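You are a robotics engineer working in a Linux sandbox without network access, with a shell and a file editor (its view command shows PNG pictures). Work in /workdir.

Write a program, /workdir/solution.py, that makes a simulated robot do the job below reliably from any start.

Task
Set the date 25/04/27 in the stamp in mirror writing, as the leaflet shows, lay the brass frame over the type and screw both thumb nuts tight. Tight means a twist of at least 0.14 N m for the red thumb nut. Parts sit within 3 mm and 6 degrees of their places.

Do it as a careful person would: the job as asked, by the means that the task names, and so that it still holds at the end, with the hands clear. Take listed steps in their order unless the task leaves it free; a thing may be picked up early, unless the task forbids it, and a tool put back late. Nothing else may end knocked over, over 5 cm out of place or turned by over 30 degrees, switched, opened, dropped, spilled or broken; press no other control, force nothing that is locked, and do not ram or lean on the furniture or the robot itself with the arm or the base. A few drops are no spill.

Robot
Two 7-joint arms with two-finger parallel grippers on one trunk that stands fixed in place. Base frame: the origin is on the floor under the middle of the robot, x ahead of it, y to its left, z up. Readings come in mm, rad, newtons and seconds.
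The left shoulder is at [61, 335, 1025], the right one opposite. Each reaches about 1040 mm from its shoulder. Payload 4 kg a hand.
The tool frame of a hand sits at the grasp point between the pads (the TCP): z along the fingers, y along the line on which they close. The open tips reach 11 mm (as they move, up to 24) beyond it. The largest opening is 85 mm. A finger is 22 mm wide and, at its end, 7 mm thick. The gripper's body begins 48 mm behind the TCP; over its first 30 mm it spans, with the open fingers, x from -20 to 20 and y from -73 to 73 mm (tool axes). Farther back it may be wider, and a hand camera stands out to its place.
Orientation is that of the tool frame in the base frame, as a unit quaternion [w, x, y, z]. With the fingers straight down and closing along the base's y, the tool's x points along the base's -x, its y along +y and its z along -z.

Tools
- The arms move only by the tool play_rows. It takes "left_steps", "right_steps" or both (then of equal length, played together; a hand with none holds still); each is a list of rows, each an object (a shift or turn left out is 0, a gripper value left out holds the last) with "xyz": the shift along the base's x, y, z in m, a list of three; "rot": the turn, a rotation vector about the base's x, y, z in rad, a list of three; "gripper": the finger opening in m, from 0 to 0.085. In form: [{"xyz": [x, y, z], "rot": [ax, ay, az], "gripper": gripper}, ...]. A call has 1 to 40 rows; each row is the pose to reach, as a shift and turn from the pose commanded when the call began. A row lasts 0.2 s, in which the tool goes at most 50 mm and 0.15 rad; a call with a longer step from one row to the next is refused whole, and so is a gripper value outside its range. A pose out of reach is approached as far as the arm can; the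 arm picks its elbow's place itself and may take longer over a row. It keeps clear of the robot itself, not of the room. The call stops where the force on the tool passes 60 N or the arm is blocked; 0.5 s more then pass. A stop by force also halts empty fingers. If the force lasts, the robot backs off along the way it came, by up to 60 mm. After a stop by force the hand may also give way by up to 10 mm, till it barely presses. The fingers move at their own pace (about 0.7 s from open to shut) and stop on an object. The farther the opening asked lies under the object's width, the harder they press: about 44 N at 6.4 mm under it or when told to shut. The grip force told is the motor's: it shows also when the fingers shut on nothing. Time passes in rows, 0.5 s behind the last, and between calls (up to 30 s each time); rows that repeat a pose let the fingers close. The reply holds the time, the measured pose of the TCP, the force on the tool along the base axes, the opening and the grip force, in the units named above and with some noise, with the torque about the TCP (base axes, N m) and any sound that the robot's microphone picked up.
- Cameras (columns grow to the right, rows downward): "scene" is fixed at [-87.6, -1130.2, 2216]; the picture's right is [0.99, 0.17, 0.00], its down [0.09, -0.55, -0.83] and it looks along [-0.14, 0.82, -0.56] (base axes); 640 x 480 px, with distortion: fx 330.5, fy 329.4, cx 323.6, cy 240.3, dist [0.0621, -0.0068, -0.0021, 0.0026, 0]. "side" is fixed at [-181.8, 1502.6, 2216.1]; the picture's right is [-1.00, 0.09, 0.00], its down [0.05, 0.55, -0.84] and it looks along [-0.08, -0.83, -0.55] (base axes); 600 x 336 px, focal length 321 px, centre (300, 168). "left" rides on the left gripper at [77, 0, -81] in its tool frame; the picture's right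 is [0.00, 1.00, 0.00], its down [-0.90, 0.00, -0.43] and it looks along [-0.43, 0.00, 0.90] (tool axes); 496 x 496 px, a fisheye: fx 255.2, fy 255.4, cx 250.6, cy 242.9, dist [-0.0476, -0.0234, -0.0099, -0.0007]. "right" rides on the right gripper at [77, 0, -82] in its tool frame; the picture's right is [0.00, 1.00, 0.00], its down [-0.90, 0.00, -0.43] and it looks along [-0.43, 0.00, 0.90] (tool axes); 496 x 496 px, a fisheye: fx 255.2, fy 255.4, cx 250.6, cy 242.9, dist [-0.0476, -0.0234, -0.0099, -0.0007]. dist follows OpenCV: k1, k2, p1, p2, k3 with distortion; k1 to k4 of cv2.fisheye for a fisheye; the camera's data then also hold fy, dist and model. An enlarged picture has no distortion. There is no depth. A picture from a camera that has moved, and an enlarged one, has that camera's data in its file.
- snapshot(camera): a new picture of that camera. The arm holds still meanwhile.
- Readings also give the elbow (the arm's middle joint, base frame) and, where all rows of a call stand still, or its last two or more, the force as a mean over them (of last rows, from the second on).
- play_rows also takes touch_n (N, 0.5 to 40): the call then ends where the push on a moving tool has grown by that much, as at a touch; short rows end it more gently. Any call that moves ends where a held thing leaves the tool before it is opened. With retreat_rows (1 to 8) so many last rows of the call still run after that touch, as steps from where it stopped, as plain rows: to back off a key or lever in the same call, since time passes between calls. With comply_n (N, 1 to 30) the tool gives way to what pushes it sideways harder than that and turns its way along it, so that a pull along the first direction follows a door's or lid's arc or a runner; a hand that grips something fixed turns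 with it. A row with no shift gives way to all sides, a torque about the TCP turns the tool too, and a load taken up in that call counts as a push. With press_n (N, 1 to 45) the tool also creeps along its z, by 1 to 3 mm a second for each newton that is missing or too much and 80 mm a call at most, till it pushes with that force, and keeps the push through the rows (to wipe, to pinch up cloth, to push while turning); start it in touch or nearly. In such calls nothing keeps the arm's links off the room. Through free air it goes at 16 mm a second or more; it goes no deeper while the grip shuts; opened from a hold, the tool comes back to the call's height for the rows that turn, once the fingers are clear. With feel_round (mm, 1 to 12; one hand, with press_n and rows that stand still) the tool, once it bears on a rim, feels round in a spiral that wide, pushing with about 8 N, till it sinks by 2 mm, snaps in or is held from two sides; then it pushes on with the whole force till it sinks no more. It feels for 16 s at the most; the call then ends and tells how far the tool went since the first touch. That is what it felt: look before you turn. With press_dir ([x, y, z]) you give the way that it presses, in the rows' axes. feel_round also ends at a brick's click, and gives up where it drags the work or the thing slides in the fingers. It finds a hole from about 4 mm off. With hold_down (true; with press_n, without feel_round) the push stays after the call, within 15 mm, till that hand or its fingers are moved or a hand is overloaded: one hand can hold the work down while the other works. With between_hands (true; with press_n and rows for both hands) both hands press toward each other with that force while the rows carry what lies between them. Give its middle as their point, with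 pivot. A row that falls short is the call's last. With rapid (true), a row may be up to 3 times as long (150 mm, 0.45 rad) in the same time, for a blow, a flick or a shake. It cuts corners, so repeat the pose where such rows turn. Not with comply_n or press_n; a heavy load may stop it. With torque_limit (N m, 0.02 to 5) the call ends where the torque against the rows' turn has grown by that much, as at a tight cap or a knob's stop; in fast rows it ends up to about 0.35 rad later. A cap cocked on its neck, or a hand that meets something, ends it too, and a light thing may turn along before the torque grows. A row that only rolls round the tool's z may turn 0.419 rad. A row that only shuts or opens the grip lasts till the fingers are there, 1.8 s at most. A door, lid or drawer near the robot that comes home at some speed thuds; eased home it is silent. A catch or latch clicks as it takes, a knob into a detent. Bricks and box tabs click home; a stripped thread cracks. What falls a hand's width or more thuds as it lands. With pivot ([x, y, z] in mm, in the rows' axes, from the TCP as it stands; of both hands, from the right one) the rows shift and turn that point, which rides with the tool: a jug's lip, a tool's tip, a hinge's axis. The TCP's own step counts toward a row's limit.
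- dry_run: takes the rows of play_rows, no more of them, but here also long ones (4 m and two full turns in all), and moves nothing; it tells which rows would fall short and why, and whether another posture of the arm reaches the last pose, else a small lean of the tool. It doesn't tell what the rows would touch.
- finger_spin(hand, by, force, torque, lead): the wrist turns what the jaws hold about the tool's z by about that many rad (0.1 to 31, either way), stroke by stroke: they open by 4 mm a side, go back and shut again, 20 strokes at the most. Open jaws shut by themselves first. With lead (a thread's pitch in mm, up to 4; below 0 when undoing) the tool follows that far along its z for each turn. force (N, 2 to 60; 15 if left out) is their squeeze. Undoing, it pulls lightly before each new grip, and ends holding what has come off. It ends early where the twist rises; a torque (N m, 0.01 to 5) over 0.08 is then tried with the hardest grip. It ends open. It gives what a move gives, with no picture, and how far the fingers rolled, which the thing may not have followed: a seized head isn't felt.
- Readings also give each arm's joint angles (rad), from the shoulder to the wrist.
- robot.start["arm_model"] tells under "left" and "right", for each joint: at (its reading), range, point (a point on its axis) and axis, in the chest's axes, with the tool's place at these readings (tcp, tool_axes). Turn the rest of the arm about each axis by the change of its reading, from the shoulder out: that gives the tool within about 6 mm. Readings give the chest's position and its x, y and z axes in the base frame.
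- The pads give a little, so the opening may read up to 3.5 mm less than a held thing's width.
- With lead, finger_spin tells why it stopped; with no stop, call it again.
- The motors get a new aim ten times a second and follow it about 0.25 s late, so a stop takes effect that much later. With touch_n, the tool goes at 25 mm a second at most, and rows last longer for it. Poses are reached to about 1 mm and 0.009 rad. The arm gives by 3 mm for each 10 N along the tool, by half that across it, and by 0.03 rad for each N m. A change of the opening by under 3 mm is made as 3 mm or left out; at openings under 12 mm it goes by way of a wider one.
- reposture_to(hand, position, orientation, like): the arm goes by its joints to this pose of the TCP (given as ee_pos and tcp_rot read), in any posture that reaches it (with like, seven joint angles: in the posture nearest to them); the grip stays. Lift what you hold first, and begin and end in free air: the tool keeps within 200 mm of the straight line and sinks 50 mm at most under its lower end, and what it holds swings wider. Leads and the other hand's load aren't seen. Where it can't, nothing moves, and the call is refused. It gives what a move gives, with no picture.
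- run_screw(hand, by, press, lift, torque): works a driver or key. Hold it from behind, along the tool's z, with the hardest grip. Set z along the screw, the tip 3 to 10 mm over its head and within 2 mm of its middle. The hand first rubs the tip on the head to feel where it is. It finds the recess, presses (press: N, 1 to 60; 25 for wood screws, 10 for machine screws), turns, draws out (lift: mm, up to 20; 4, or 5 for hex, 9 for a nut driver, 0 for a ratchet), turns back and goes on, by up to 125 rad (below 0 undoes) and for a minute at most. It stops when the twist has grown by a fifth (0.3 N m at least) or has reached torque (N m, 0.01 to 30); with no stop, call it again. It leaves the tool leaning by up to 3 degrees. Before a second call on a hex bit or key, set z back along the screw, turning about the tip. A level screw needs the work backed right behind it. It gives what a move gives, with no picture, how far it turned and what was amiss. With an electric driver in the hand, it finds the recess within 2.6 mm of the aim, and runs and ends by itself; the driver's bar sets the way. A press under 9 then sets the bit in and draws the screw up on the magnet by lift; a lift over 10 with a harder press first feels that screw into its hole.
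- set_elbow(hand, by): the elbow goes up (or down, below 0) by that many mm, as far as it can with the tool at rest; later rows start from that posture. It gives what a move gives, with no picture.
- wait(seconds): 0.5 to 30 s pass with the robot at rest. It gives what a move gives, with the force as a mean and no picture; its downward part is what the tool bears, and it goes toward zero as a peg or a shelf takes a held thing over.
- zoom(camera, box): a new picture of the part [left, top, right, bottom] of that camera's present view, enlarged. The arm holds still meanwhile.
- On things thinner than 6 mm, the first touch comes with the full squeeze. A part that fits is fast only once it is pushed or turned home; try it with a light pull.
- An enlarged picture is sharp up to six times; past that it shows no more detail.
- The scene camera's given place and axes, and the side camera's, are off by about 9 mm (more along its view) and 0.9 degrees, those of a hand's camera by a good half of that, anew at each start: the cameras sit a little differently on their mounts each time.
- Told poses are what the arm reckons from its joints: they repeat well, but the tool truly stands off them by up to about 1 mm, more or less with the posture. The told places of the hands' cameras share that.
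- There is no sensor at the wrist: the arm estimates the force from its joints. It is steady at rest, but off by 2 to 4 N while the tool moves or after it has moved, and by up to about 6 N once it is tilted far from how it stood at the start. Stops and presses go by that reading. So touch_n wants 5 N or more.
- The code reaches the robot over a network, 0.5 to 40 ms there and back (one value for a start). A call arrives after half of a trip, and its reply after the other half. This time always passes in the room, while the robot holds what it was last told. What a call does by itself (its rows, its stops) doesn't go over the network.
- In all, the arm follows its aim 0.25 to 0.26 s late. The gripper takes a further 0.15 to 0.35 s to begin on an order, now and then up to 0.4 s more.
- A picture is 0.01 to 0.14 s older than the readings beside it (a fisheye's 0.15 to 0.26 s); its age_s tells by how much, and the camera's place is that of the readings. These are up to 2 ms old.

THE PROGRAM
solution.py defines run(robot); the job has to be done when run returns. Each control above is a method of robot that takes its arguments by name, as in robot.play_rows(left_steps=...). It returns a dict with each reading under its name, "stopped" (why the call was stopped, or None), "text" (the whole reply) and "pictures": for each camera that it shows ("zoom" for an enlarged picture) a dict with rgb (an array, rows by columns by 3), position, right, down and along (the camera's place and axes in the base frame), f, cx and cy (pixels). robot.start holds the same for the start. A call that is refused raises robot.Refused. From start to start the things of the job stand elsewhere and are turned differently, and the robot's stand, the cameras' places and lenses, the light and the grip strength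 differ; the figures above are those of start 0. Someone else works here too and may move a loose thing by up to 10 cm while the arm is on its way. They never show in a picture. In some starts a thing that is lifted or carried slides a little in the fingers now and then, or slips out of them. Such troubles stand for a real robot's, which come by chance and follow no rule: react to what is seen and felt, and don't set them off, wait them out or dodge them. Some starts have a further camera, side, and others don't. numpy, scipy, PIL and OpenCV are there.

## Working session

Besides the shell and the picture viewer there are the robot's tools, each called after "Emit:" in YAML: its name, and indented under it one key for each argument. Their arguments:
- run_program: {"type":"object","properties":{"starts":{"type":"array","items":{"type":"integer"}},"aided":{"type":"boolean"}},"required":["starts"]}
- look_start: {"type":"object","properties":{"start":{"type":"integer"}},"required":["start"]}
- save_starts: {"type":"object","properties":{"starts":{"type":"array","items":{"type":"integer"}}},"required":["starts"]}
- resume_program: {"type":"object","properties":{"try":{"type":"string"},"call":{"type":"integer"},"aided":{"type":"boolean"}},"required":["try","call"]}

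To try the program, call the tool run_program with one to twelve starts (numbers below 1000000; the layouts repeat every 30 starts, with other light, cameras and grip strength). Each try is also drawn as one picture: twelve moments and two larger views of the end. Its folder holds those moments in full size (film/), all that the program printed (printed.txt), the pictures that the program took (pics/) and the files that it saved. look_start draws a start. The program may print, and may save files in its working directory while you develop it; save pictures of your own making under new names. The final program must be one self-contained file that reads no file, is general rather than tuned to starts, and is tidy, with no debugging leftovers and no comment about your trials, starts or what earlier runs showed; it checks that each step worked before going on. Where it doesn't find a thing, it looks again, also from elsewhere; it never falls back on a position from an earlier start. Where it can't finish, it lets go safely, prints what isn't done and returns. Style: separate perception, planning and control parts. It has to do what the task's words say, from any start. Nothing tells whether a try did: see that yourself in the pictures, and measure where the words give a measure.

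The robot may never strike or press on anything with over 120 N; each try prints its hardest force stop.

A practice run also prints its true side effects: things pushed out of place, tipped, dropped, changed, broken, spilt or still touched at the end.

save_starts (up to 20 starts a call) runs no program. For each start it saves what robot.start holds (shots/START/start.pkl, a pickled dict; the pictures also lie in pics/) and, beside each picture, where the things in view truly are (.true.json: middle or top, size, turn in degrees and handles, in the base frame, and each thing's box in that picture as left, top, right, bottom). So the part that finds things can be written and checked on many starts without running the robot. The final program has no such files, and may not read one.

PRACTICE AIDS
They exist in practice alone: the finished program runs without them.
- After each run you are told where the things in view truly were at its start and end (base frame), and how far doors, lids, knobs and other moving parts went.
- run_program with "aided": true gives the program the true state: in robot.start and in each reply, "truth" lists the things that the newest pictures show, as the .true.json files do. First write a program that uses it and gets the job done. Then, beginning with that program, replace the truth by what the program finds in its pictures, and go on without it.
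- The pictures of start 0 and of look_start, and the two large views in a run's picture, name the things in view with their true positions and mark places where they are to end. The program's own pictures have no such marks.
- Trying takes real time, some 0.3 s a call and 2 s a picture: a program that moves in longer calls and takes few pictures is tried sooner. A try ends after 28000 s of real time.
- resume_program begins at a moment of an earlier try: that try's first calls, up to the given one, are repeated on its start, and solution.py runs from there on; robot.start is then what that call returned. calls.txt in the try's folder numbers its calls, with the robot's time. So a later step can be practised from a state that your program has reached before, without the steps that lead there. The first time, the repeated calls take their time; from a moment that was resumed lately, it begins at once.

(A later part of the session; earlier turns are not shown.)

Emit:
run_program:
  starts: [11]
  aided: true

```text
start 11: the program ran to its end; ended at 239 s after 173 calls; force stops 0; side effects: stamp type7 is still touched; picture: runs/006_start11/film.png
truly, at the start (base frame, mm): date stamp holder middle [416.0, 593.0, 745.0], turned -46.0 degrees; zero type middle [211.0, 655.0, 744.0], turned -44.0 degrees; two type middle [265.0, 601.0, 744.0], turned -44.0 degrees; two type middle [293.0, 575.0, 744.0], turned -44.0 degrees; four type middle [347.0, 521.0, 744.0], turned -44.0 degrees; five type middle [172.0, 615.0, 744.0], turned -44.0 degrees; seven type middle [199.0, 588.0, 744.0], turned -44.0 degrees; slash type middle [253.0, 535.0, 744.0], turned -44.0 degrees; slash type middle [280.0, 508.0, 744.0], turned -44.0 degrees;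 brass clamp frame middle [479.0, 391.0, 732.0], turned -42.0 degrees; red thumb nut middle [525.0, 590.0, 726.0], turned 131.0 degrees; red thumb nut middle [556.0, 448.0, 726.0], turned 80.0 degrees; frame rest middle [479.0, 391.0, 725.0], turned -42.0 degrees; three type middle [320.0, 548.0, 744.0], turned -44.0 degrees; eight type middle [226.0, 561.0, 744.0], turned -44.0 degrees; type rack middle [259.0, 568.0, 726.0], turned -44.0 degrees
truly, at the end (base frame, mm): date stamp holder middle [456.0, 621.0, 745.0], turned -73.0 degrees; zero type middle [458.0, 612.0, 760.0], turned -73.0 degrees; two type middle [474.0, 562.0, 761.0], turned -73.0 degrees; two type middle [442.0, 663.0, 760.0], turned -73.0 degrees; four type middle [453.0, 629.0, 760.0], turned -73.0 degrees; five type middle [469.0, 577.0, 760.0], turned -73.0 degrees; seven type middle [437.0, 681.0, 760.0], turned -73.0 degrees; slash type middle [463.0, 595.0, 760.0], turned -73.0 degrees; slash type middle [448.0, 646.0, 760.0], turned -73.0 degrees; brass clamp frame middle [455.0, 621.0, 759.0], turned -73.0 degrees; red thumb nut middle [481.0, 535.0, 772.0], turned 129.0 degrees; red thumb nut middle [556.0, 448.0, 726.0], turned 80.0 degrees; frame rest middle [479.0, 391.0, 725.0], turned -42.0 degrees; three type middle [320.0, 548.0, 744.0], turned -44.0 degrees; type rack middle [259.0, 568.0, 726.0], turned -44.0 degrees; date stamp leaflet middle [529.0, 784.0, 853.0], turned -45.0 degrees
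  3.46] 0.603448275862069
goal [478.06 529.99 798.59 180.     0.   134.23]
  #165 t=203.1 play_rows {'left_steps': 3} p=[478.2, 530.7, 801.2] F=[-1.3, -1.1, 1.3] T=[0.17, -0.09, 0.04] w=20.8 g=22.9 j=[-0.21, 0.69, 0.37, 1.79, -0.35, 0.72, -1.59] 
  #166 t=204.0 play_rows {'left_steps': 2} p=[478.2, 529.3, 801.3] F=[-0.8, -2.9, 0.6] T=[0.33, 0.0, 0.12] w=20.8 g=23.2 j=[-0.2, 0.69, 0.36, 1.79, -0.35, 0.72, -1.59] 
  #167 t=205.0 play_rows {'left_steps': 2} p=[477.7, 530.2, 800.4] F=[-1.6, -2.0, 0.5] T=[0.34, -0.11, 0.1] w=20.8 g=23.0 j=[-0.22, 0.7, 0.36, 1.78, -0.35, 0.73, -1.57] 
  #168 t=205.9 play_rows {'left_steps': 2} p=[478.5, 530.6, 800.3] F=[-0.9, -0.3, 0.1] T=[0.01, -0.05, 0.0] w=20.8 g=23.0 j=[-0.21, 0.7, 0.36, 1.79, -0.35, 0.72, -1.58] 
  #169 t=206.8 play_rows {'left_steps': 2} p=[478.3, 529.3, 800.6] F=[-1.0, -0.5, -0.6] T=[0.01, 0.02, 0.09] w=20.8 g=22.7 j=[-0.21, 0.7, 0.36, 1.78, -0.35, 0.73, -1.59] 
  #170 t=210.0 play_rows {'left_steps': 19, 'touch_n': 5.0} p=[477.7, 528.9, 793.6] F=[-1.2, -1.6, 0.7] T=[0.34, -0.06, 0.17] w=20.8 g=22.2 j=[-0.21, 0.71, 0.36, 1.79, -0.35, 0.71, -1.59] stopped in row 13 (left hand): the force on the tool changed by as much as was asked; the commanded pose now lies on the row's line, as far along as the tool got
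lower True -4.991468268104427
  #171 zoom {'camera': 'left', 'box': [199, 227, 308, 334]}
  #172 t=239.2 finger_spin {'hand': 'left', 'by': 6.28, 'lead': 1.0} p=[477.7, 531.9, 793.6] F=[-1.4, -1.9, 2.0] T=[0.07, -0.16, 0.06] w=31.6 g=0.0 j=[-0.98, 0.9, -0.87, 1.76, 0.86, 0.92, 2.58] fingers rolled: 6.283 strokes: 5
time_s: 239.2
left_ee_pos: [477.7, 531.9, 793.6]
left_tcp_rot: [0.001, -0.139, 0.99, 0.001]
left_wrist_force: [-1.4, -1.9, 2.0]
left_mean force: [-1.53, -1.83, 1.42]
left_ft_torque: [0.07, -0.16, 0.06]
left_gripper_width: 31.6
left_gripper_force: 0.0
left_joint angles: [-0.977, 0.897, -0.874, 1.758, 0.86, 0.915, 2.585]
left_elbow: [235.9, 605.1, 1291.1]
right_ee_pos: [371.6, 53.0, 1048.0]
right_tcp_rot: [0.0, -0.001, 1.0, 0.0]
right_wrist_force: [-1.4, -0.8, -1.8]
right_mean force: [-1.34, -0.79, -1.75]
right_ft_torque: [0.38, -0.32, -0.06]
right_gripper_width: 85.2
right_gripper_force: 0.0
right_joint angles: [0.909, 0.449, 0.04, 1.271, -0.017, 1.422, 2.272]
right_elbow: [175.9, -188.9, 1404.0]
chest position: [-0.1, -0.1, 1024.8]
chest axes: [[1.0, 0.0, 0.0], [0.0, 1.0, 0.0001], [0.0, -0.0001, 1.0]]
fingers rolled: 6.283
strokes: 5
  #173 zoom {'camera': 'left', 'box': [199, 227, 308, 334]}
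```

```bash
cd /workdir && ls && cat build.sh && cat src/a_parts.py
```

```text
build.sh
cal11.npy
cal11b.npy
dev.py
exp1.py
explib.py
lay.py
meas.py
meas2.py
meas3.py
meas4.py
meas5.py
mont.py
pics
reach.py
runs
shots
solution.py
src
start0
t1.py
tab.py
zm.py
#!/bin/bash
# build.sh [experiment file]; FINAL=1 leaves out the logging tap
cd /workdir
cat src/[a-h]_*.py $1 > solution.py
[ -z "$FINAL" ] && cat src/z_devtap.py >> solution.py
python3 -c "import ast;ast.parse(open('/workdir/solution.py').read())"
"""Sets a date in a stamp in mirror writing, lays the clamp frame on and tightens both thumb nuts.

The file has five parts: dimensions, perception, planning, control and the job's steps.
Lengths are in mm and angles in rad. A pose is a 4 x 4 matrix in the robot's base frame.
"""
import cv2
import numpy as np
from scipy.spatial.transform import Rotation

# ======================================================================================
# Dimensions and geometry
# ======================================================================================

DATE = "25/04/27"
TABLE_HEIGHT = 720.0      # nominal; the height that counts is measured

# Each part's origin is the middle of its top face, with x along its row or its length.
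HOLDER_HEIGHT, HOLDER_HALF = 33.6, (104.0, 22.0)
POCKET_PITCH, POCKET_HALF, POCKET_DEPTH = 18.0, (7.57, 12.03), 13.0
STUD_X, STUD_HEIGHT = 89.0, 17.45
TYPE_HEIGHT, STEM_HEIGHT, STEM_HALF, FOOT_HALF = 31.0, 18.0, (7.0, 8.5), (7.0, 11.5)
RACK_HALF, RACK_FLOOR = (118.0, 54.0), 8.0
FRAME_HALF, FRAME_THICKNESS, WINDOW_HALF, REST_HEIGHT = (104.0, 18.0), 5.0, (71.5, 9.5), 10.0
NUT_RADIUS, NUT_HEIGHT = 10.5, 12.0

FULL_OPENING = 85.0
PAD_HALF_WIDTH = 11.0
UP = np.array([0.0, 0.0, 1.0])
FINGERS_DOWN = np.diag([-1.0, 1.0, -1.0])


def tip_length(opening):
    """How far the finger tips reach beyond the TCP; they swing on 57.5 mm links."""
    return np.sqrt(57.5 ** 2 - (opening / 2 - 5.6) ** 2) - 33.0


def make_pose(position, rotation=np.eye(3)):
    pose = np.eye(4)
    pose[:3, :3], pose[:3, 3] = rotation, position
    return pose


def turn(vector):
    return Rotation.from_rotvec(vector).as_matrix()


def turn_vector(rotation):
    return Rotation.from_matrix(rotation).as_rotvec()


def level_pose(position, yaw=0.0):
    return make_pose(position, turn(UP * yaw))


def nudge(delta):
    """The pose for a shift (first three values) and a turn (last three)."""
    return make_pose(delta[:3], turn(delta[3:]))


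def difference(pose, other):
    """The nudge that takes `pose` to `other`, in the axes of `pose`."""
    between = np.linalg.inv(pose) @ other
    return np.r_[between[:3, 3], turn_vector(between[:3, :3])]


def shifted(pose, by):
    return make_pose(pose[:3, 3] + by, pose[:3, :3])


def transform(pose, points):
    return np.asarray(points, float) @ pose[:3, :3].T + pose[:3, 3]


def yaw_of(pose):
    return np.arctan2(pose[1, 0], pose[0, 0])


def wrap(angle, period=2 * np.pi):
    return (angle + period / 2) % period - period / 2


def heading(yaw):
    return np.array([np.cos(yaw), np.sin(yaw), 0.0])


def box_corners(low, high):
    return np.array([[x, y, z] for x in (low[0], high[0]) for y in (low[1], high[1])
                     for z in (low[2], high[2])], float)


def pocket_x(index):
    """Mirror writing runs from right to left, so the first character lies at the +x end."""
    return (3.5 - index) * POCKET_PITCH


class Trouble(Exception):
    """A step did not work out."""
```

```bash
cd /workdir && cat src/b_fit.py
```

```text
# ======================================================================================
# Perception: pictures, outlines of the parts, and fitting the one to the other
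# ======================================================================================

BRIGHT, DARK = (0.58, 0.58, 0.58), (-0.58, -0.58, -0.58)
WHITE, RED, ANY = (0.0, 0.3, 1.0), (0.8, -0.9, -0.3), (0.0, 0.0, 0.0)


class View:
    """A picture, with the camera's pose and the solids of the gripper that hide part of it."""

    def __init__(self, picture, camera, tool, opening):
        self.rgb = picture["rgb"]
        self.lens = picture
        self.camera, self.tool, self.opening = camera, tool, opening
        self.solids = [(tool, gripper_boxes(opening))]

    def project(self, points):
        return project(self.lens, self.camera, points)

    def sees(self, points, solids=(), border=3):
        pixels = self.project(points)
        height, width = self.rgb.shape[:2]
        seen = np.all((pixels > border) & (pixels < [width - 1 - border, height - 1 - border]), axis=1)
        if is_fisheye(self.lens):
            seen &= np.hypot(*(pixels - [self.lens["cx"], self.lens["cy"]]).T) < 0.47 * width
        for pose, boxes in [*self.solids, *solids]:
            seen[seen] = ~blocked(self.camera[:3, 3], points[seen], pose, boxes)
        return seen

    def pixels_per_mm(self, point):
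        return self.lens["f"] / max(20.0, (point - self.camera[:3, 3]) @ self.camera[:3, 2])


def is_fisheye(lens):
    return lens.get("model") == "fisheye"


def project(lens, camera, points):
    x, y, z = ((points - camera[:3, 3]) @ camera[:3, :3]).T
    if is_fisheye(lens):
        radius = np.hypot(x, y) + 1e-9
        angle = np.minimum(np.arctan2(radius, z), 1.3)
        scale = angle * np.polyval([*lens["dist"][::-1], 1.0], angle ** 2) / radius
    else:
        scale = 1.0 / np.maximum(z, 1e-3)
    return np.stack([lens["cx"] + lens["f"] * x * scale,
                     lens["cy"] + lens.get("fy", lens["f"]) * y * scale], axis=1)


def blocked(eye, points, pose, boxes):
    """Which of the points lie behind one of the boxes (given in the axes of `pose`)."""
    inverse = np.linalg.inv(pose)
    start = transform(inverse, eye)
    rays = transform(inverse, points) - start
    rays[np.abs(rays) < 1e-9] = 1e-9
    hidden = np.zeros(len(points), bool)
    for low, high in boxes:
        first, second = (np.array(low) - start) / rays, (np.array(high) - start) / rays
        enter, leave = np.minimum(first, second).max(axis=1), np.maximum(first, second).min(axis=1)
        hidden |= (enter < leave) & (enter < 1.0) & (leave > 0.0)
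    return hidden


def gripper_boxes(opening):
    half, tip = opening / 2, tip_length(opening)
    right = [((-11.5, half - 0.2, tip - 38), (11.5, half + 7.5, tip - 1)),
             ((-9, half + 6, tip - 40), (9, half + 17, tip - 7)),
             ((-21, half + 1, tip - 56), (21, half + 30, tip - 37)),
             ((-21, half / 2, -62), (21, 76, tip - 50))]
    left = [((low[0], -high[1], low[2]), (high[0], -low[1], high[2])) for low, high in right]
    return right + left + [((-40, -45, -140), (40, 45, -56))]


class Outline:
    """A part's edges as samples. Each knows its direction and the colour of the face that it bounds."""

    def __init__(self, boxes=()):
        self.boxes = list(boxes)
        self.points, self.tangents, self.inward, self.colours, self.walls = (np.zeros((0, 3)) for _ in range(5))

    def add(self, points, tangents, inward, colour, wall):
        """Where a `wall` of the face's own colour is in sight below an edge, its foot is the edge."""
        for name, values in (("points", points), ("tangents", tangents), ("inward", inward),
                             ("colours", colour), ("walls", -wall * UP)):
            setattr(self, name, np.vstack([getattr(self, name), np.broadcast_to(values, points.shape)]))

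    def line(self, start, end, count, inward=UP, colour=ANY, wall=0.0):
        start, end = np.array(start, float), np.array(end, float)
        shares = (np.arange(count)[:, None] + 1.0) / (count + 1)
        self.add(start + (end - start) * shares, (end - start) / np.linalg.norm(end - start), inward, colour, wall)

    def rectangle(self, centre, half, counts, colour=ANY, wall=0.0):
        (x, y, z), (a, b) = centre, half
        for side in (-1, 1):
            self.line((x - a, y + side * b, z), (x + a, y + side * b, z), counts[0], (0, -side, 0), colour, wall)
            self.line((x + side * a, y - b, z), (x + side * a, y + b, z), counts[1], (-side, 0, 0), colour, wall)

    def circle(self, centre, radius, count, colour=ANY, wall=0.0):
        angles = np.linspace(0, 2 * np.pi, count, endpoint=False)
        outward = np.stack([np.cos(angles), np.sin(angles), 0 * angles], axis=1)
        self.add(centre + radius * outward, np.cross(UP, outward), -outward, colour, wall)

    def seen_from(self, eye):
        """The samples' places for a camera at `eye`, in the part's axes."""
        facing = np.sum((eye - self.points) * self.inward, axis=1) < 0
        return self.points + self.walls * facing[:, None]


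def finger_outline(opening):
    outline, tip = Outline(), tip_length(opening)
    for side in (-1, 1):
        face, out = side * (opening / 2 + 0.1), np.array([0, side, 0])
        rubber, back = face + side * 1.4, face + side * 6.4
        outline.line((11, rubber, tip - 38), (11, rubber, tip - 5), 14, out, BRIGHT)
        outline.line((11, back, tip - 37), (11, back, tip - 14), 10, -out, BRIGHT)
        outline.line((11, rubber, tip - 37.7), (11, back, tip - 37.7), 5)
        outline.line((10, face, tip - 2.35), (10, back, tip - 2.35), 6, -UP)
        outline.line((-11, face, tip - 30), (-11, face, tip - 5), 10, (1, 0, 0), DARK)
        outline.line((-6, face, tip), (6, face, tip), 5, -UP, DARK)
    return outline


def holder_outline():
    outline = Outline([((x - 3.5, -3.5, 0.5), (x + 3.5, 3.5, STUD_HEIGHT - 1.5)) for x in (-STUD_X, STUD_X)])
    outline.rectangle((0, 0, 0), (102.84, 18.77), (40, 10))
    for index in range(len(DATE)):
        outline.rectangle((pocket_x(index), 0, 0), POCKET_HALF, (3, 5), DARK)
    for x in (-STUD_X, STUD_X):
        outline.circle((x, 0, STUD_HEIGHT), 2.0, 10)
    return outline


def type_outline():
    (a, b), foot = STEM_HALF, FOOT_HALF[1]
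    outline = Outline([((0.6 - a, 0.6 - b, -STEM_HEIGHT), (a - 0.6, b - 0.6, -0.6)),
                       ((0.6 - a, 0.6 - foot, 0.6 - TYPE_HEIGHT), (a - 0.6, foot - 0.6, -0.6 - STEM_HEIGHT))])
    outline.rectangle((0, 0, 0), (6.95, 8.4), (7, 8), WHITE, wall=0.8)
    for side in (-1, 1):
        x, bottom = side * (a - 0.1), 0.4 - TYPE_HEIGHT
        outline.line((x, -foot, bottom), (x, foot, bottom), 10)
        for y in (0.2 - foot, foot - 0.2):
            outline.line((x, y, bottom), (x, y, -STEM_HEIGHT), 6)
    return outline


def frame_outline():
    (a, b), (c, d), low = FRAME_HALF, WINDOW_HALF, 0.6 - FRAME_THICKNESS
    outline = Outline([((0.6 - a, d + 0.6, low), (a - 0.6, b - 0.7, -0.6)),
                       ((0.6 - a, 0.7 - b, low), (a - 0.6, -d - 0.6, -0.6)),
                       ((c + 0.6, -d - 1, low), (a - 0.7, d + 1, -0.6)),
                       ((0.7 - a, -d - 1, low), (-c - 0.6, d + 1, -0.6))])
    outline.rectangle((0, 0, 0), (103.7, 17.75), (44, 10))
    outline.rectangle((0, 0, 0), WINDOW_HALF, (30, 6))
    for x in (-STUD_X, STUD_X):
        outline.circle((x, 0, 0), 3.75, 16)
    return outline


def nut_outline():
    outline = Outline()
    outline.circle((0, 0, 0), 10.45, 28, RED, wall=NUT_HEIGHT - 0.7)
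    outline.circle((0, 0, 0), 5.2, 18)
    outline.circle((0, 0, 0), 3.27, 14, DARK)
    return outline


HOLDER, TYPE, FRAME, NUT = holder_outline(), type_outline(), frame_outline(), nut_outline()


class EdgeSearch:
    """How strong an edge one picture shows at each distance from the expected edges of a part."""

    def __init__(self, view, outline, pose, reach, solids):
        local = outline.seen_from(transform(np.linalg.inv(pose), view.camera[:3, 3]))
        points = transform(pose, local)
        seen = view.sees(points, [*solids, (pose, outline.boxes)])
        points, local = points[seen], local[seen]
        self.count = len(points)
        if not self.count:
            return
        self.scale = view.pixels_per_mm(points.mean(axis=0))
        pixels = view.project(points)

        def pixel_motion(directions):
            return (view.project(points + 0.01 * directions @ pose[:3, :3].T) - pixels) / 0.01

        along = pixel_motion(outline.tangents[seen])
        along /= np.linalg.norm(along, axis=1, keepdims=True) + 1e-9
        normal = np.stack([-along[:, 1], along[:, 0]], axis=1)
        normal *= np.where(np.sum(normal * pixel_motion(outline.inward[seen]), axis=1) < 0, -1, 1)[:, None]
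        by_shift = np.stack([np.sum(normal * pixel_motion(axis), axis=1) for axis in np.eye(3)], axis=1)
        self.jacobian = np.hstack([by_shift, np.cross(local, by_shift)])

        span = max(2.5, reach * self.scale)
        self.step = max(0.4, span / 40)
        offsets = np.arange(-np.ceil(span / self.step) - 1, np.ceil(span / self.step) + 1.5) * self.step
        blur = max(0.9, 0.7 * self.step)
        image = cv2.GaussianBlur(np.sqrt(view.rgb.astype(np.float32) + 4), (0, 0), blur)
        values = 0.0
        for aside in np.array([-1, 0, 1]) * np.clip(0.25 * self.scale, 0.7, 2.0):
            grid = (pixels + aside * along)[:, None] + offsets[:, None] * normal[:, None]
            values = values + cv2.remap(image, grid.astype(np.float32), None, cv2.INTER_LINEAR,
                                        borderMode=cv2.BORDER_REPLICATE) / 3
        slope = (values[:, 2:] - values[:, :-2]) * blur / self.step
        colours = outline.colours[seen]
        strength = np.where(colours.any(axis=1)[:, None], np.einsum("nmc,nc->nm", slope, colours).clip(0),
                            np.linalg.norm(slope, axis=2))
        self.offsets, self.raw = offsets[1:-1], strength
        self.strength = strength / (strength + 1.0)

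    def support(self, deltas):
        """The summed edge strength under the outline after each of these nudges."""
        columns = np.rint((deltas @ self.jacobian.T - self.offsets[0]) / self.step).astype(int)
        inside = (columns >= 0) & (columns < len(self.offsets))
        return (self.strength[np.arange(self.count), columns * inside] * inside).sum(axis=1)

    def nearest(self, width):
        """Each sample's offset to the best edge near it, in pixels, and that edge's strength."""
        raw, rows = self.raw, np.arange(self.count)
        peaks = (raw[:, 1:-1] >= raw[:, :-2]) & (raw[:, 1:-1] > raw[:, 2:])
        scores = peaks * self.strength[:, 1:-1] * np.exp(-0.5 * (self.offsets[1:-1] / width) ** 2)
        best = scores.argmax(axis=1) + 1
        before, here, after = (raw[rows, best + k] for k in (-1, 0, 1))
        between = np.clip(0.5 * (after - before) / (2 * here - before - after + 1e-9), -0.5, 0.5)
        return self.offsets[best] + between * self.step, self.strength[rows, best] * (scores.max(axis=1) > 0)


class Fit:
    """A fitted pose, the share of the visible samples that found their edge, and their number."""

    def __init__(self, pose, quality, count):
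        self.pose, self.quality, self.count = pose, quality, count


def edge_searches(views, outline, pose, reach, solids):
    searches = [EdgeSearch(view, outline, pose, reach, solids) for view in views]
    return [search for search in searches if search.count]


def sweep_pose(views, outline, pose, ranges, solids=()):
    """Tries a grid of nudges within `ranges` and returns the pose whose edges are best supported."""
    ranges = np.array(ranges, float)
    size = np.linalg.norm(outline.points, axis=1).max()
    extents = ranges * [1, 1, 1, size, size, size]
    searches = edge_searches(views, outline, pose, np.linalg.norm(extents) + 0.5, solids)
    step = max(0.15, (np.prod(2 * extents[extents > 0]) / 6000) ** (1 / np.count_nonzero(extents)))
    axes = [np.linspace(-limit, limit, 2 * int(np.ceil(extent / step)) + 1) for limit, extent in zip(ranges, extents)]
    deltas = np.stack(np.meshgrid(*axes), axis=-1).reshape(-1, 6)
    if not searches:
        return pose
    return pose @ nudge(deltas[sum(search.support(deltas) for search in searches).argmax()])


def fit_pose(views, outline, pose, freedom, solids=(), prior=None, widths=(0.8, 0.5, 0.3, 0.2, 0.2)):
    """Draws the outline onto the edges in the pictures; `freedom` is the prior's spread per axis."""
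    prior = pose if prior is None else prior
    stiffness = 1.0 / np.maximum(freedom, [1e-4, 1e-4, 1e-4, 1e-7, 1e-7, 1e-7]) ** 2
    quality, count = 0.0, 0
    for width in widths:
        matrix, vector, hits = np.diag(stiffness), stiffness * difference(pose, prior), []
        for search in edge_searches(views, outline, pose, 2.5 * width, solids):
            pixels = max(1.0, width * search.scale)
            offsets, strength = search.nearest(pixels)
            noise = np.hypot(0.6, 0.1 * search.scale)
            weights = strength / (1 + (1.5 * offsets / pixels) ** 2) ** 2 / noise ** 2
            matrix += search.jacobian.T @ (weights[:, None] * search.jacobian)
            vector += search.jacobian.T @ (weights * offsets)
            hits.extend((strength > 0.2) & (np.abs(offsets) < max(0.8, 0.3 * search.scale)))
        if not hits:
            break
        pose = pose @ nudge(np.linalg.solve(matrix, vector))
        quality, count = float(np.mean(hits)), len(hits)
    return Fit(pose, quality, count)
```

```bash
cd /workdir && cat src/e_plan.py src/f_control.py src/z_devtap.py
```

```text
# ======================================================================================
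# Planning
# ======================================================================================

WRIST_TO_TCP = 309.5
ARM_REACH = 728.0         # shoulder to wrist, a little short of the stretched arm


def shoulder_of(start, side):
    point = start["arm_model"][side]["point"]
    return np.array([point[0][0], point[0][1], point[1][2]]) + start["chest position"]


def told_camera(picture):
    axes = np.array([picture["right"], picture["down"], picture["along"]], float).T
    return make_pose(picture["position"], Rotation.from_matrix(axes).as_matrix())


def zoom_box(lens, camera, points):
    pixels = project(lens, camera, points)
    middle = (pixels.min(axis=0) + pixels.max(axis=0)) / 2
    half = np.maximum(np.ptp(pixels, axis=0) / 2, 30)
    size = np.array(lens["rgb"].shape[1::-1])
    return [int(value) for value in np.r_[np.clip(middle - half, 0, size - 20), np.clip(middle + half, 20, size)]]


def tool_pose(position, yaw, lean=(0.0, 0.0, 0.0)):
    """Fingers down, the camera looking along `yaw`, then turned by the rotation vector `lean`."""
    return make_pose(position, turn(lean) @ turn(UP * yaw) @ FINGERS_DOWN)


def yaw_and_lean(tool):
    axis = np.cross(-UP, tool[:3, 2])
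    lean = axis * np.arctan2(np.linalg.norm(axis), -tool[2, 2]) / max(np.linalg.norm(axis), 1e-9)
    return yaw_of(turn(-lean) @ tool[:3, :3] @ FINGERS_DOWN), lean


def bearing(shoulder, position):
    return np.arctan2(position[1] - shoulder[1], position[0] - shoulder[0])


def winding_for(shoulder, position, yaw):
    """About how far the last joint is from the middle of its range with the tool at this yaw."""
    return wrap(yaw - bearing(shoulder, position) - np.pi)


def plan_leg(shoulder, here, there, winding, pace):
    """Poses along a straight line; the tool turns the way round that the last joint allows."""
    (yaw, lean), (end_yaw, end_lean) = yaw_and_lean(here), yaw_and_lean(there)
    start, end = here[:3, 3], there[:3, 3]
    winding += wrap(winding_for(shoulder, start, yaw) - winding)
    swing = wrap(bearing(shoulder, end) - bearing(shoulder, start))
    spin = wrap(end_yaw - yaw)
    if abs(winding + spin - swing) > max(np.pi, abs(winding) + 0.2):
        spin -= 2 * np.pi * np.sign(winding + spin - swing)
    count = int(np.ceil(max(np.linalg.norm(end - start) / pace,
                            (abs(spin) + np.linalg.norm(end_lean - lean)) / TURN_PER_ROW, 1)))
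    poses = [tool_pose(start + (end - start) * share, yaw + spin * share, lean + (end_lean - lean) * share)
             for share in np.arange(1, count + 1) / count]
    return poses, winding + spin - swing


def split_path(start, poses):
    """Cuts a path into calls whose rows are few enough and turn less than half a turn."""
    parts = [[]]
    for pose in poses:
        if len(parts[-1]) == ROWS_PER_CALL or np.linalg.norm(difference(start, pose)[3:]) > 2.9:
            start = parts[-1][-1]
            parts.append([])
        parts[-1].append(pose)
    return parts


# ======================================================================================
# Control: one arm, its fingers and its camera
# ======================================================================================

ROWS_PER_CALL = 40
TURN_PER_ROW = 0.14


class Arm:
    def __init__(self, robot, side):
        self.robot, self.side = robot, side
        self.reading = robot.start
        self.lens = robot.start["pictures"][side]
        self.shoulder = shoulder_of(robot.start, side)
        self.mount = np.linalg.inv(self.tool) @ told_camera(self.lens)
        self.told_mount = self.mount

    # ---- readings

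    def read(self, name):
        return self.reading[f"{self.side}_{name}"]

    @property
    def tool(self):
        w, x, y, z = self.read("tcp_rot")
        return make_pose(self.read("ee_pos"), Rotation.from_quat([x, y, z, w]).as_matrix())

    @property
    def opening(self):
        return self.read("gripper_width")

    @property
    def winding(self):
        """How far the last joint has turned the tool from the middle of its range, about the upward axis."""
        return self.read("joint angles")[6] * (1 if self.side == "right" else -1)

    # ---- pictures

    def view_of(self, picture):
        rotation = told_camera(picture)[:3, :3] @ self.told_mount[:3, :3].T
        tool = make_pose(self.tool[:3, 3], rotation)
        return View(picture, tool @ self.mount, tool, self.opening)

    def snapshot(self):
        return self.view_of(self.robot.snapshot(camera=self.side)["pictures"][self.side])

    def zoom(self, points):
        """An enlarged picture that shows these points."""
        box = zoom_box(self.lens, self.tool @ self.mount, np.array(points))
        return self.view_of(self.robot.zoom(camera=self.side, box=box)["pictures"]["zoom"])

    # ---- motion

    def play(self, start, poses, opening=None, **options):
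        """Plays the poses as one call's rows and tells why the arm stopped early, or None."""
        rows = [{"xyz": ((pose[:3, 3] - start[:3, 3]) / 1000).tolist(),
                 "rot": turn_vector(pose[:3, :3] @ start[:3, :3].T).tolist()} for pose in poses]
        if opening is not None:
            rows[0]["gripper"] = float(opening) / 1000
        self.reading = self.robot.play_rows(**{f"{self.side}_steps": rows}, **options)
        return self.reading["stopped"]

    def follow(self, waypoints, opening=None, pace=40.0, rest=2, **options):
        """Goes straight from waypoint to waypoint and rests at the last, so that pictures are true."""
        here, winding, poses = self.tool, self.winding, []
        for there in waypoints:
            leg, winding = plan_leg(self.shoulder, here, there, winding, pace)
            poses += leg + [there]
            here = there
        start = self.tool
        for part in split_path(start, poses[:-1] + [here] * rest):
            stopped = self.play(start, part, opening, **options)
            if stopped:
                return stopped
            start = part[-1]
        return None

    def move(self, *waypoints, **options):
        stopped = self.follow(waypoints, **options)
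        if stopped:
            raise Trouble(f"the arm was stopped: {stopped}")
        if np.linalg.norm(self.tool[:3, 3] - waypoints[-1][:3, 3]) > 6.0:
            raise Trouble("the arm did not get to its goal")

    def settle(self, goal, tolerance=0.2, passes=4):
        """Takes out what the joints' friction leaves of a move's error."""
        for _ in range(passes):
            error = difference(self.tool, goal)
            if np.linalg.norm((goal - self.tool)[:2, 3]) < tolerance and np.linalg.norm(error[3:]) < 0.004:
                break
            self.move(goal, rest=1)

    def lower(self, height, force=5.0, pace=1.5):
        """Sinks straight to this TCP height; tells whether it met something on the way."""
        goal = shifted(self.tool, UP * (height - self.tool[2, 3]))
        return self.follow([goal], pace=pace, rest=1, touch_n=force) is not None

    def set_fingers(self, opening):
        self.play(self.tool, [self.tool], opening)




class Tap:
    """development only: logs every call and pickles the replies"""
    def __init__(s, robot):
        s.r=robot; s.start=robot.start; s.Refused=robot.Refused; s.log=[('start',{},robot.start)]
    def __getattr__(s, name):
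        f=getattr(s.r,name)
        def call(**k):
            o=f(**k); s.log.append((name,k,o))
            side='left' if 'left_steps' in k else 'right' if 'right_steps' in k else k.get('hand',getattr(s,'side','left'))
            s.side=side
            if name not in('zoom','snapshot','dry_run'):
                extra=[l for l in o['text'].split('\n') if not l.startswith(('time_s','left_','right_','chest','left joints allow','right joints allow'))]
                print(f"  #{len(s.log)-1} t={o['time_s']} {name} {({a:(len(b) if 'steps' in a else b) for a,b in k.items()})} p={o[side+'_ee_pos']} F={o[side+'_wrist_force']} T={o[side+'_ft_torque']} w={o[side+'_gripper_width']} g={o[side+'_gripper_force']} j={np.round(o[side+'_joint angles'],2).tolist()} {' '.join(extra)}")
            else: print(f"  #{len(s.log)-1} {name} {k if name!='dry_run' else o['text']}")
            return o
        return call
def show(p): return np.r_[p[:3,3],np.degrees(Rotation.from_matrix(p[:3,:3]).as_euler('xyz'))].round(2)
_run=run
def run(robot):
    import pickle
    np.set_printoptions(suppress=True,linewidth=200,precision=2)
    t=Tap(robot)
    try: _run(t)
    finally: pickle.dump(t.log,open('log.pkl','wb'))
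```

```bash
cd /workdir && cat exp1.py && cat dev.py
```

```text
def run(robot):
    T=robot.start['truth']
    arm=Arm(robot,'left')
    def tp(name,k=0):
        t=[t for t in T if t['name']==name][k]
        return level_pose([*t['centre'][:2],t['foot_top_z'][1]],np.radians(t['yaw']))
    H=tp('date stamp holder');H[2,3]=753.6
    arm.move(tool_pose(H[:3,3]+80*UP+[0,0,60],yaw_of(H)),tool_pose(H[:3,3]+80*UP,yaw_of(H)))
    o=finger_outline(arm.opening)
    V=[arm.zoom(transform(arm.tool,box_corners((-17,s*36,-32),(17,s*55,17)))) for s in (-1,1)]
    for v in V:v.solids=[]
    p=sweep_pose(V,o,V[0].tool,[10,10,10,0,0,0]);p=sweep_pose(V,o,p,[2,2,2,0,0,0])
    f=fit_pose(V,o,p,[10,10,10,.012,.012,.012],prior=V[0].tool,widths=(.8,.6,.4,.3,.2,.15,.15))
    print('cal',show(np.linalg.inv(V[0].tool)@f.pose),f.quality)
    arm.mount=np.linalg.inv(f.pose)@V[0].tool@arm.mount
    v=arm.zoom(transform(H,box_corners((-110,-25,0),(110,25,0))))
    f=fit_pose([v],HOLDER,sweep_pose([v],HOLDER,H,[3,3,0,0,0,.03]),[3,3,3,0,0,.05]);H=f.pose;print('holder',show(H),f.quality)
    table=H[2,3]-HOLDER_HEIGHT
    names=[('two',0),('five',0),('slash',0),('zero',0),('four',0),('slash',1),('two',1),('seven',0)]
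    for i,(n,k) in enumerate(names):
        P=tp(n+' type',k);P[2,3]=table+39
        G=tool_pose(transform(P,[-2.5,0,tip_length(17)-14]),yaw_of(P))
        arm.move(shifted(arm.tool,UP*max(0,830-arm.tool[2,3])),shifted(G,50*UP),shifted(G,22*UP),opening=30)
        v=arm.zoom(transform(P,box_corners((-14,-18,-31),(14,18,0))))
        f=fit_pose([v],TYPE,sweep_pose([v],TYPE,P,[2.5,2.5,0,0,0,0]),[3,3,.3,0,0,.05]);P=f.pose;print('type',n,show(P),f.quality)
        G=tool_pose(transform(P,[-2.5,0,tip_length(17)-14]),yaw_of(P))
        arm.move(G,pace=8,rest=1);arm.set_fingers(0)
        held=np.linalg.inv(arm.tool)@P;held[1,3]=0
        S=H@make_pose([pocket_x(i),0,TYPE_HEIGHT])
        arm.move(shifted(arm.tool,50*UP),shifted(S,25*UP)@np.linalg.inv(held),shifted(S,7*UP)@np.linalg.inv(held),pace=25)
        v=arm.zoom(np.r_[transform(S,box_corners((-45,-22,-38),(0,22,-38))),transform(S,box_corners((-7,-12,7),(12,12,7)))])
        p=sweep_pose([v],TYPE,v.tool@held,[2,0,0,0,0,0])
        f=fit_pose([v],TYPE,p,[2,.2,.3,.002,.005,.003],prior=v.tool@held);held2=np.linalg.inv(v.tool)@f.pose
        print('held',show(held),show(held2),f.quality)
        sol=[(f.pose,TYPE.boxes)]
        f=fit_pose([v],HOLDER,sweep_pose([v],HOLDER,H,[2,2,0,0,0,0],sol),[2,2,.3,0,0,.005],sol,prior=H);H=f.pose;print('holder',show(H),f.quality,f.count)
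        S=H@make_pose([pocket_x(i),0,TYPE_HEIGHT])@np.linalg.inv(held2)
        print('goal',show(S))
        arm.move(shifted(S,4*UP),rest=1);arm.move(shifted(S,2*UP),rest=1);arm.settle(shifted(S,2*UP))
        print('lower',arm.lower(S[2,3]-(16 if i<2 else 13)),arm.tool[2,3]-S[2,3])
        arm.set_fingers(26)
        arm.move(shifted(arm.tool,35*UP),pace=15)
        P=H@make_pose([pocket_x(i),0,18])
        v=arm.zoom(transform(P,box_corners((-40,-22,-18),(14,22,0))))
        f=fit_pose([v],TYPE,sweep_pose([v],TYPE,P,[1.5,1.5,0,0,0,0]),[1,1,2,0,0,.05],[(H,[((-104,-22,-30),(104,22,0))])]);print('seated',show(np.linalg.inv(H)@f.pose),f.quality)
    F=tp('brass clamp frame')
    G=tool_pose(transform(F,[0,0,tip_length(36)-7]),yaw_of(F))
    arm.move(shifted(arm.tool,30*UP),shifted(G,80*UP),shifted(G,40*UP),opening=52)
    v=arm.zoom(transform(F,box_corners((-108,-24,0),(60,24,0))))
    f=fit_pose([v],FRAME,sweep_pose([v],FRAME,F,[2,2,0,0,0,.02]),[3,3,1,0,0,.05]);F=f.pose;print('frame',show(F),f.quality)
    G=tool_pose(transform(F,[0,0,tip_length(36)-7]),yaw_of(F))
    arm.move(G,pace=10);arm.settle(G,.3);arm.set_fingers(0)
    held=np.linalg.inv(arm.tool)@F
    S=H@make_pose([0,0,5+18+8]);side=H[:3,1]*-40
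    arm.move(shifted(arm.tool,60*UP),shifted(S,side+12*UP)@np.linalg.inv(held),shifted(S,side)@np.linalg.inv(held),pace=25)
    v=arm.zoom(np.r_[transform(H,box_corners((-108,-24,0),(0,24,18))),transform(arm.tool@held,box_corners((-108,-22,0),(0,22,0)))])
    f=fit_pose([v],FRAME,sweep_pose([v],FRAME,v.tool@held,[2,1,0,0,0,.01]),[2,.5,.5,.01,.02,.01]);held2=np.linalg.inv(v.tool)@f.pose;print('held',show(held),show(held2),f.quality)
    sol=[(f.pose,FRAME.boxes),(H,[((-71,-9,0),(71,9,19))])]
    f=fit_pose([v],HOLDER,sweep_pose([v],HOLDER,H,[2,2,0,0,0,0],sol),[2,2,.3,0,0,.005],sol,prior=H);H=f.pose;print('holder',show(H),f.quality,f.count)
    S=H@make_pose([0,0,5])@np.linalg.inv(held2)
    arm.move(shifted(S,26*UP),pace=15);arm.move(shifted(S,22*UP));arm.settle(shifted(S,21.5*UP))
    arm.zoom(transform(H,box_corners((-108,-24,23),(30,24,23))))
    print('lower',arm.lower(S[2,3]),arm.tool[2,3]-S[2,3])
    arm.move(shifted(arm.tool,1*UP))
    arm.set_fingers(46)
    arm.move(shifted(arm.tool,60*UP),pace=15)
    v=arm.zoom(transform(H,box_corners((-108,-24,0),(108,24,18))))
    F=H@make_pose([0,0,5]);f=fit_pose([v],FRAME,sweep_pose([v],FRAME,F,[1,1,2,0,0,0]),[1,1,2,0.01,0.01,.01],[(H,[((-71,-9,0),(71,9,19))])]);print('frame laid',show(np.linalg.inv(H)@f.pose),f.quality)
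    N=tp('red thumb nut',0);yaw=yaw_of(H)
    G=tool_pose(N[:3,3]+UP*(tip_length(21)-9),yaw)
    arm.move(shifted(G,80*UP),shifted(G,25*UP),opening=36)
    v=arm.zoom(transform(N,box_corners((-18,-18,-12),(18,18,0))))
    f=fit_pose([v],NUT,sweep_pose([v],NUT,N,[2.5,2.5,0,0,0,0]),[3,3,.3,0,0,0]);N=f.pose;print('nut',show(N),f.quality)
    G=tool_pose(N[:3,3]+UP*(tip_length(21)-9),yaw)
    arm.move(G,pace=8);arm.settle(G);arm.set_fingers(0)
    held=np.linalg.inv(arm.tool)@N
    S=tool_pose(transform(H,[STUD_X,0,STUD_HEIGHT+3+tip_length(21)]),yaw)
    arm.move(shifted(arm.tool,70*UP),shifted(S,15*UP),shifted(S,6*UP),pace=25)
    v=arm.zoom(transform(arm.tool@held,box_corners((-25,-25,-30),(25,25,0))))
    f=fit_pose([v],NUT,sweep_pose([v],NUT,v.tool@held,[2,2,0,0,0,0]),[3,3,.3,0,0,0]);print('held',show(held),show(np.linalg.inv(v.tool)@f.pose),f.quality)
    print('goal',show(S))
    arm.move(shifted(S,3*UP));arm.settle(shifted(S,2*UP))
    print('lower',arm.lower(S[2,3]-10,pace=.7),arm.tool[2,3]-S[2,3])
    arm.zoom(transform(arm.tool@held,box_corners((-25,-25,-30),(25,25,0))))
    arm.reading=robot.finger_spin(hand='left',by=6.28,lead=1.0)
    print(arm.reading['text'])
    arm.zoom(transform(arm.tool@held,box_corners((-25,-25,-30),(25,25,0))))
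import numpy as np,pickle,cv2,glob,sys
np.set_printoptions(suppress=True,linewidth=200,precision=2)
for f in sorted(glob.glob('/workdir/src/[a-h]_*.py')): exec(compile(open(f).read(),f,'exec'))
def told(p): return make_pose(p['position'],np.array([p['right'],p['down'],p['along']]).T)
def zview(n,run,opening=85.2,corr=np.eye(4)):
    d=pickle.load(open(f'{run}/z_{n}.pkl','rb'));tool=make_pose(d['p'],d['R'])
    return View(d['pic'],tool@corr@np.linalg.inv(tool)@told(d['pic']),tool,opening)
def overlay(view,items,sc=1):
    im=cv2.resize(view.rgb[...,::-1],None,fx=sc,fy=sc,interpolation=cv2.INTER_CUBIC)
    for k,(o,pose,*sol) in enumerate(items):
        P=transform(pose,o.seen_from(transform(np.linalg.inv(pose),view.camera[:3,3])));s=view.sees(P,[(pose,o.boxes),*sol])
        for p in view.project(P[s]): cv2.circle(im,tuple(int(v) for v in ((p+.5)*sc-.5)*16),18,[(0,0,255),(255,0,0),(0,255,0),(255,0,255)][k%4],-1,cv2.LINE_AA,4)
    return im
def sheet(ims,f='pics/m.png',cols=4):
    h=max(i.shape[0] for i in ims);w=max(i.shape[1] for i in ims)
    ims=[cv2.copyMakeBorder(i,0,h-i.shape[0],0,w-i.shape[1],0) for i in ims]
    while len(ims)%cols: ims.append(0*ims[0])
    cv2.imwrite(f,np.vstack([np.hstack(ims[i:i+cols]) for i in range(0,len(ims),cols)]))
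def show(p): return np.r_[p[:3,3],np.degrees(Rotation.from_matrix(p[:3,:3]).as_euler('xyz'))]
```

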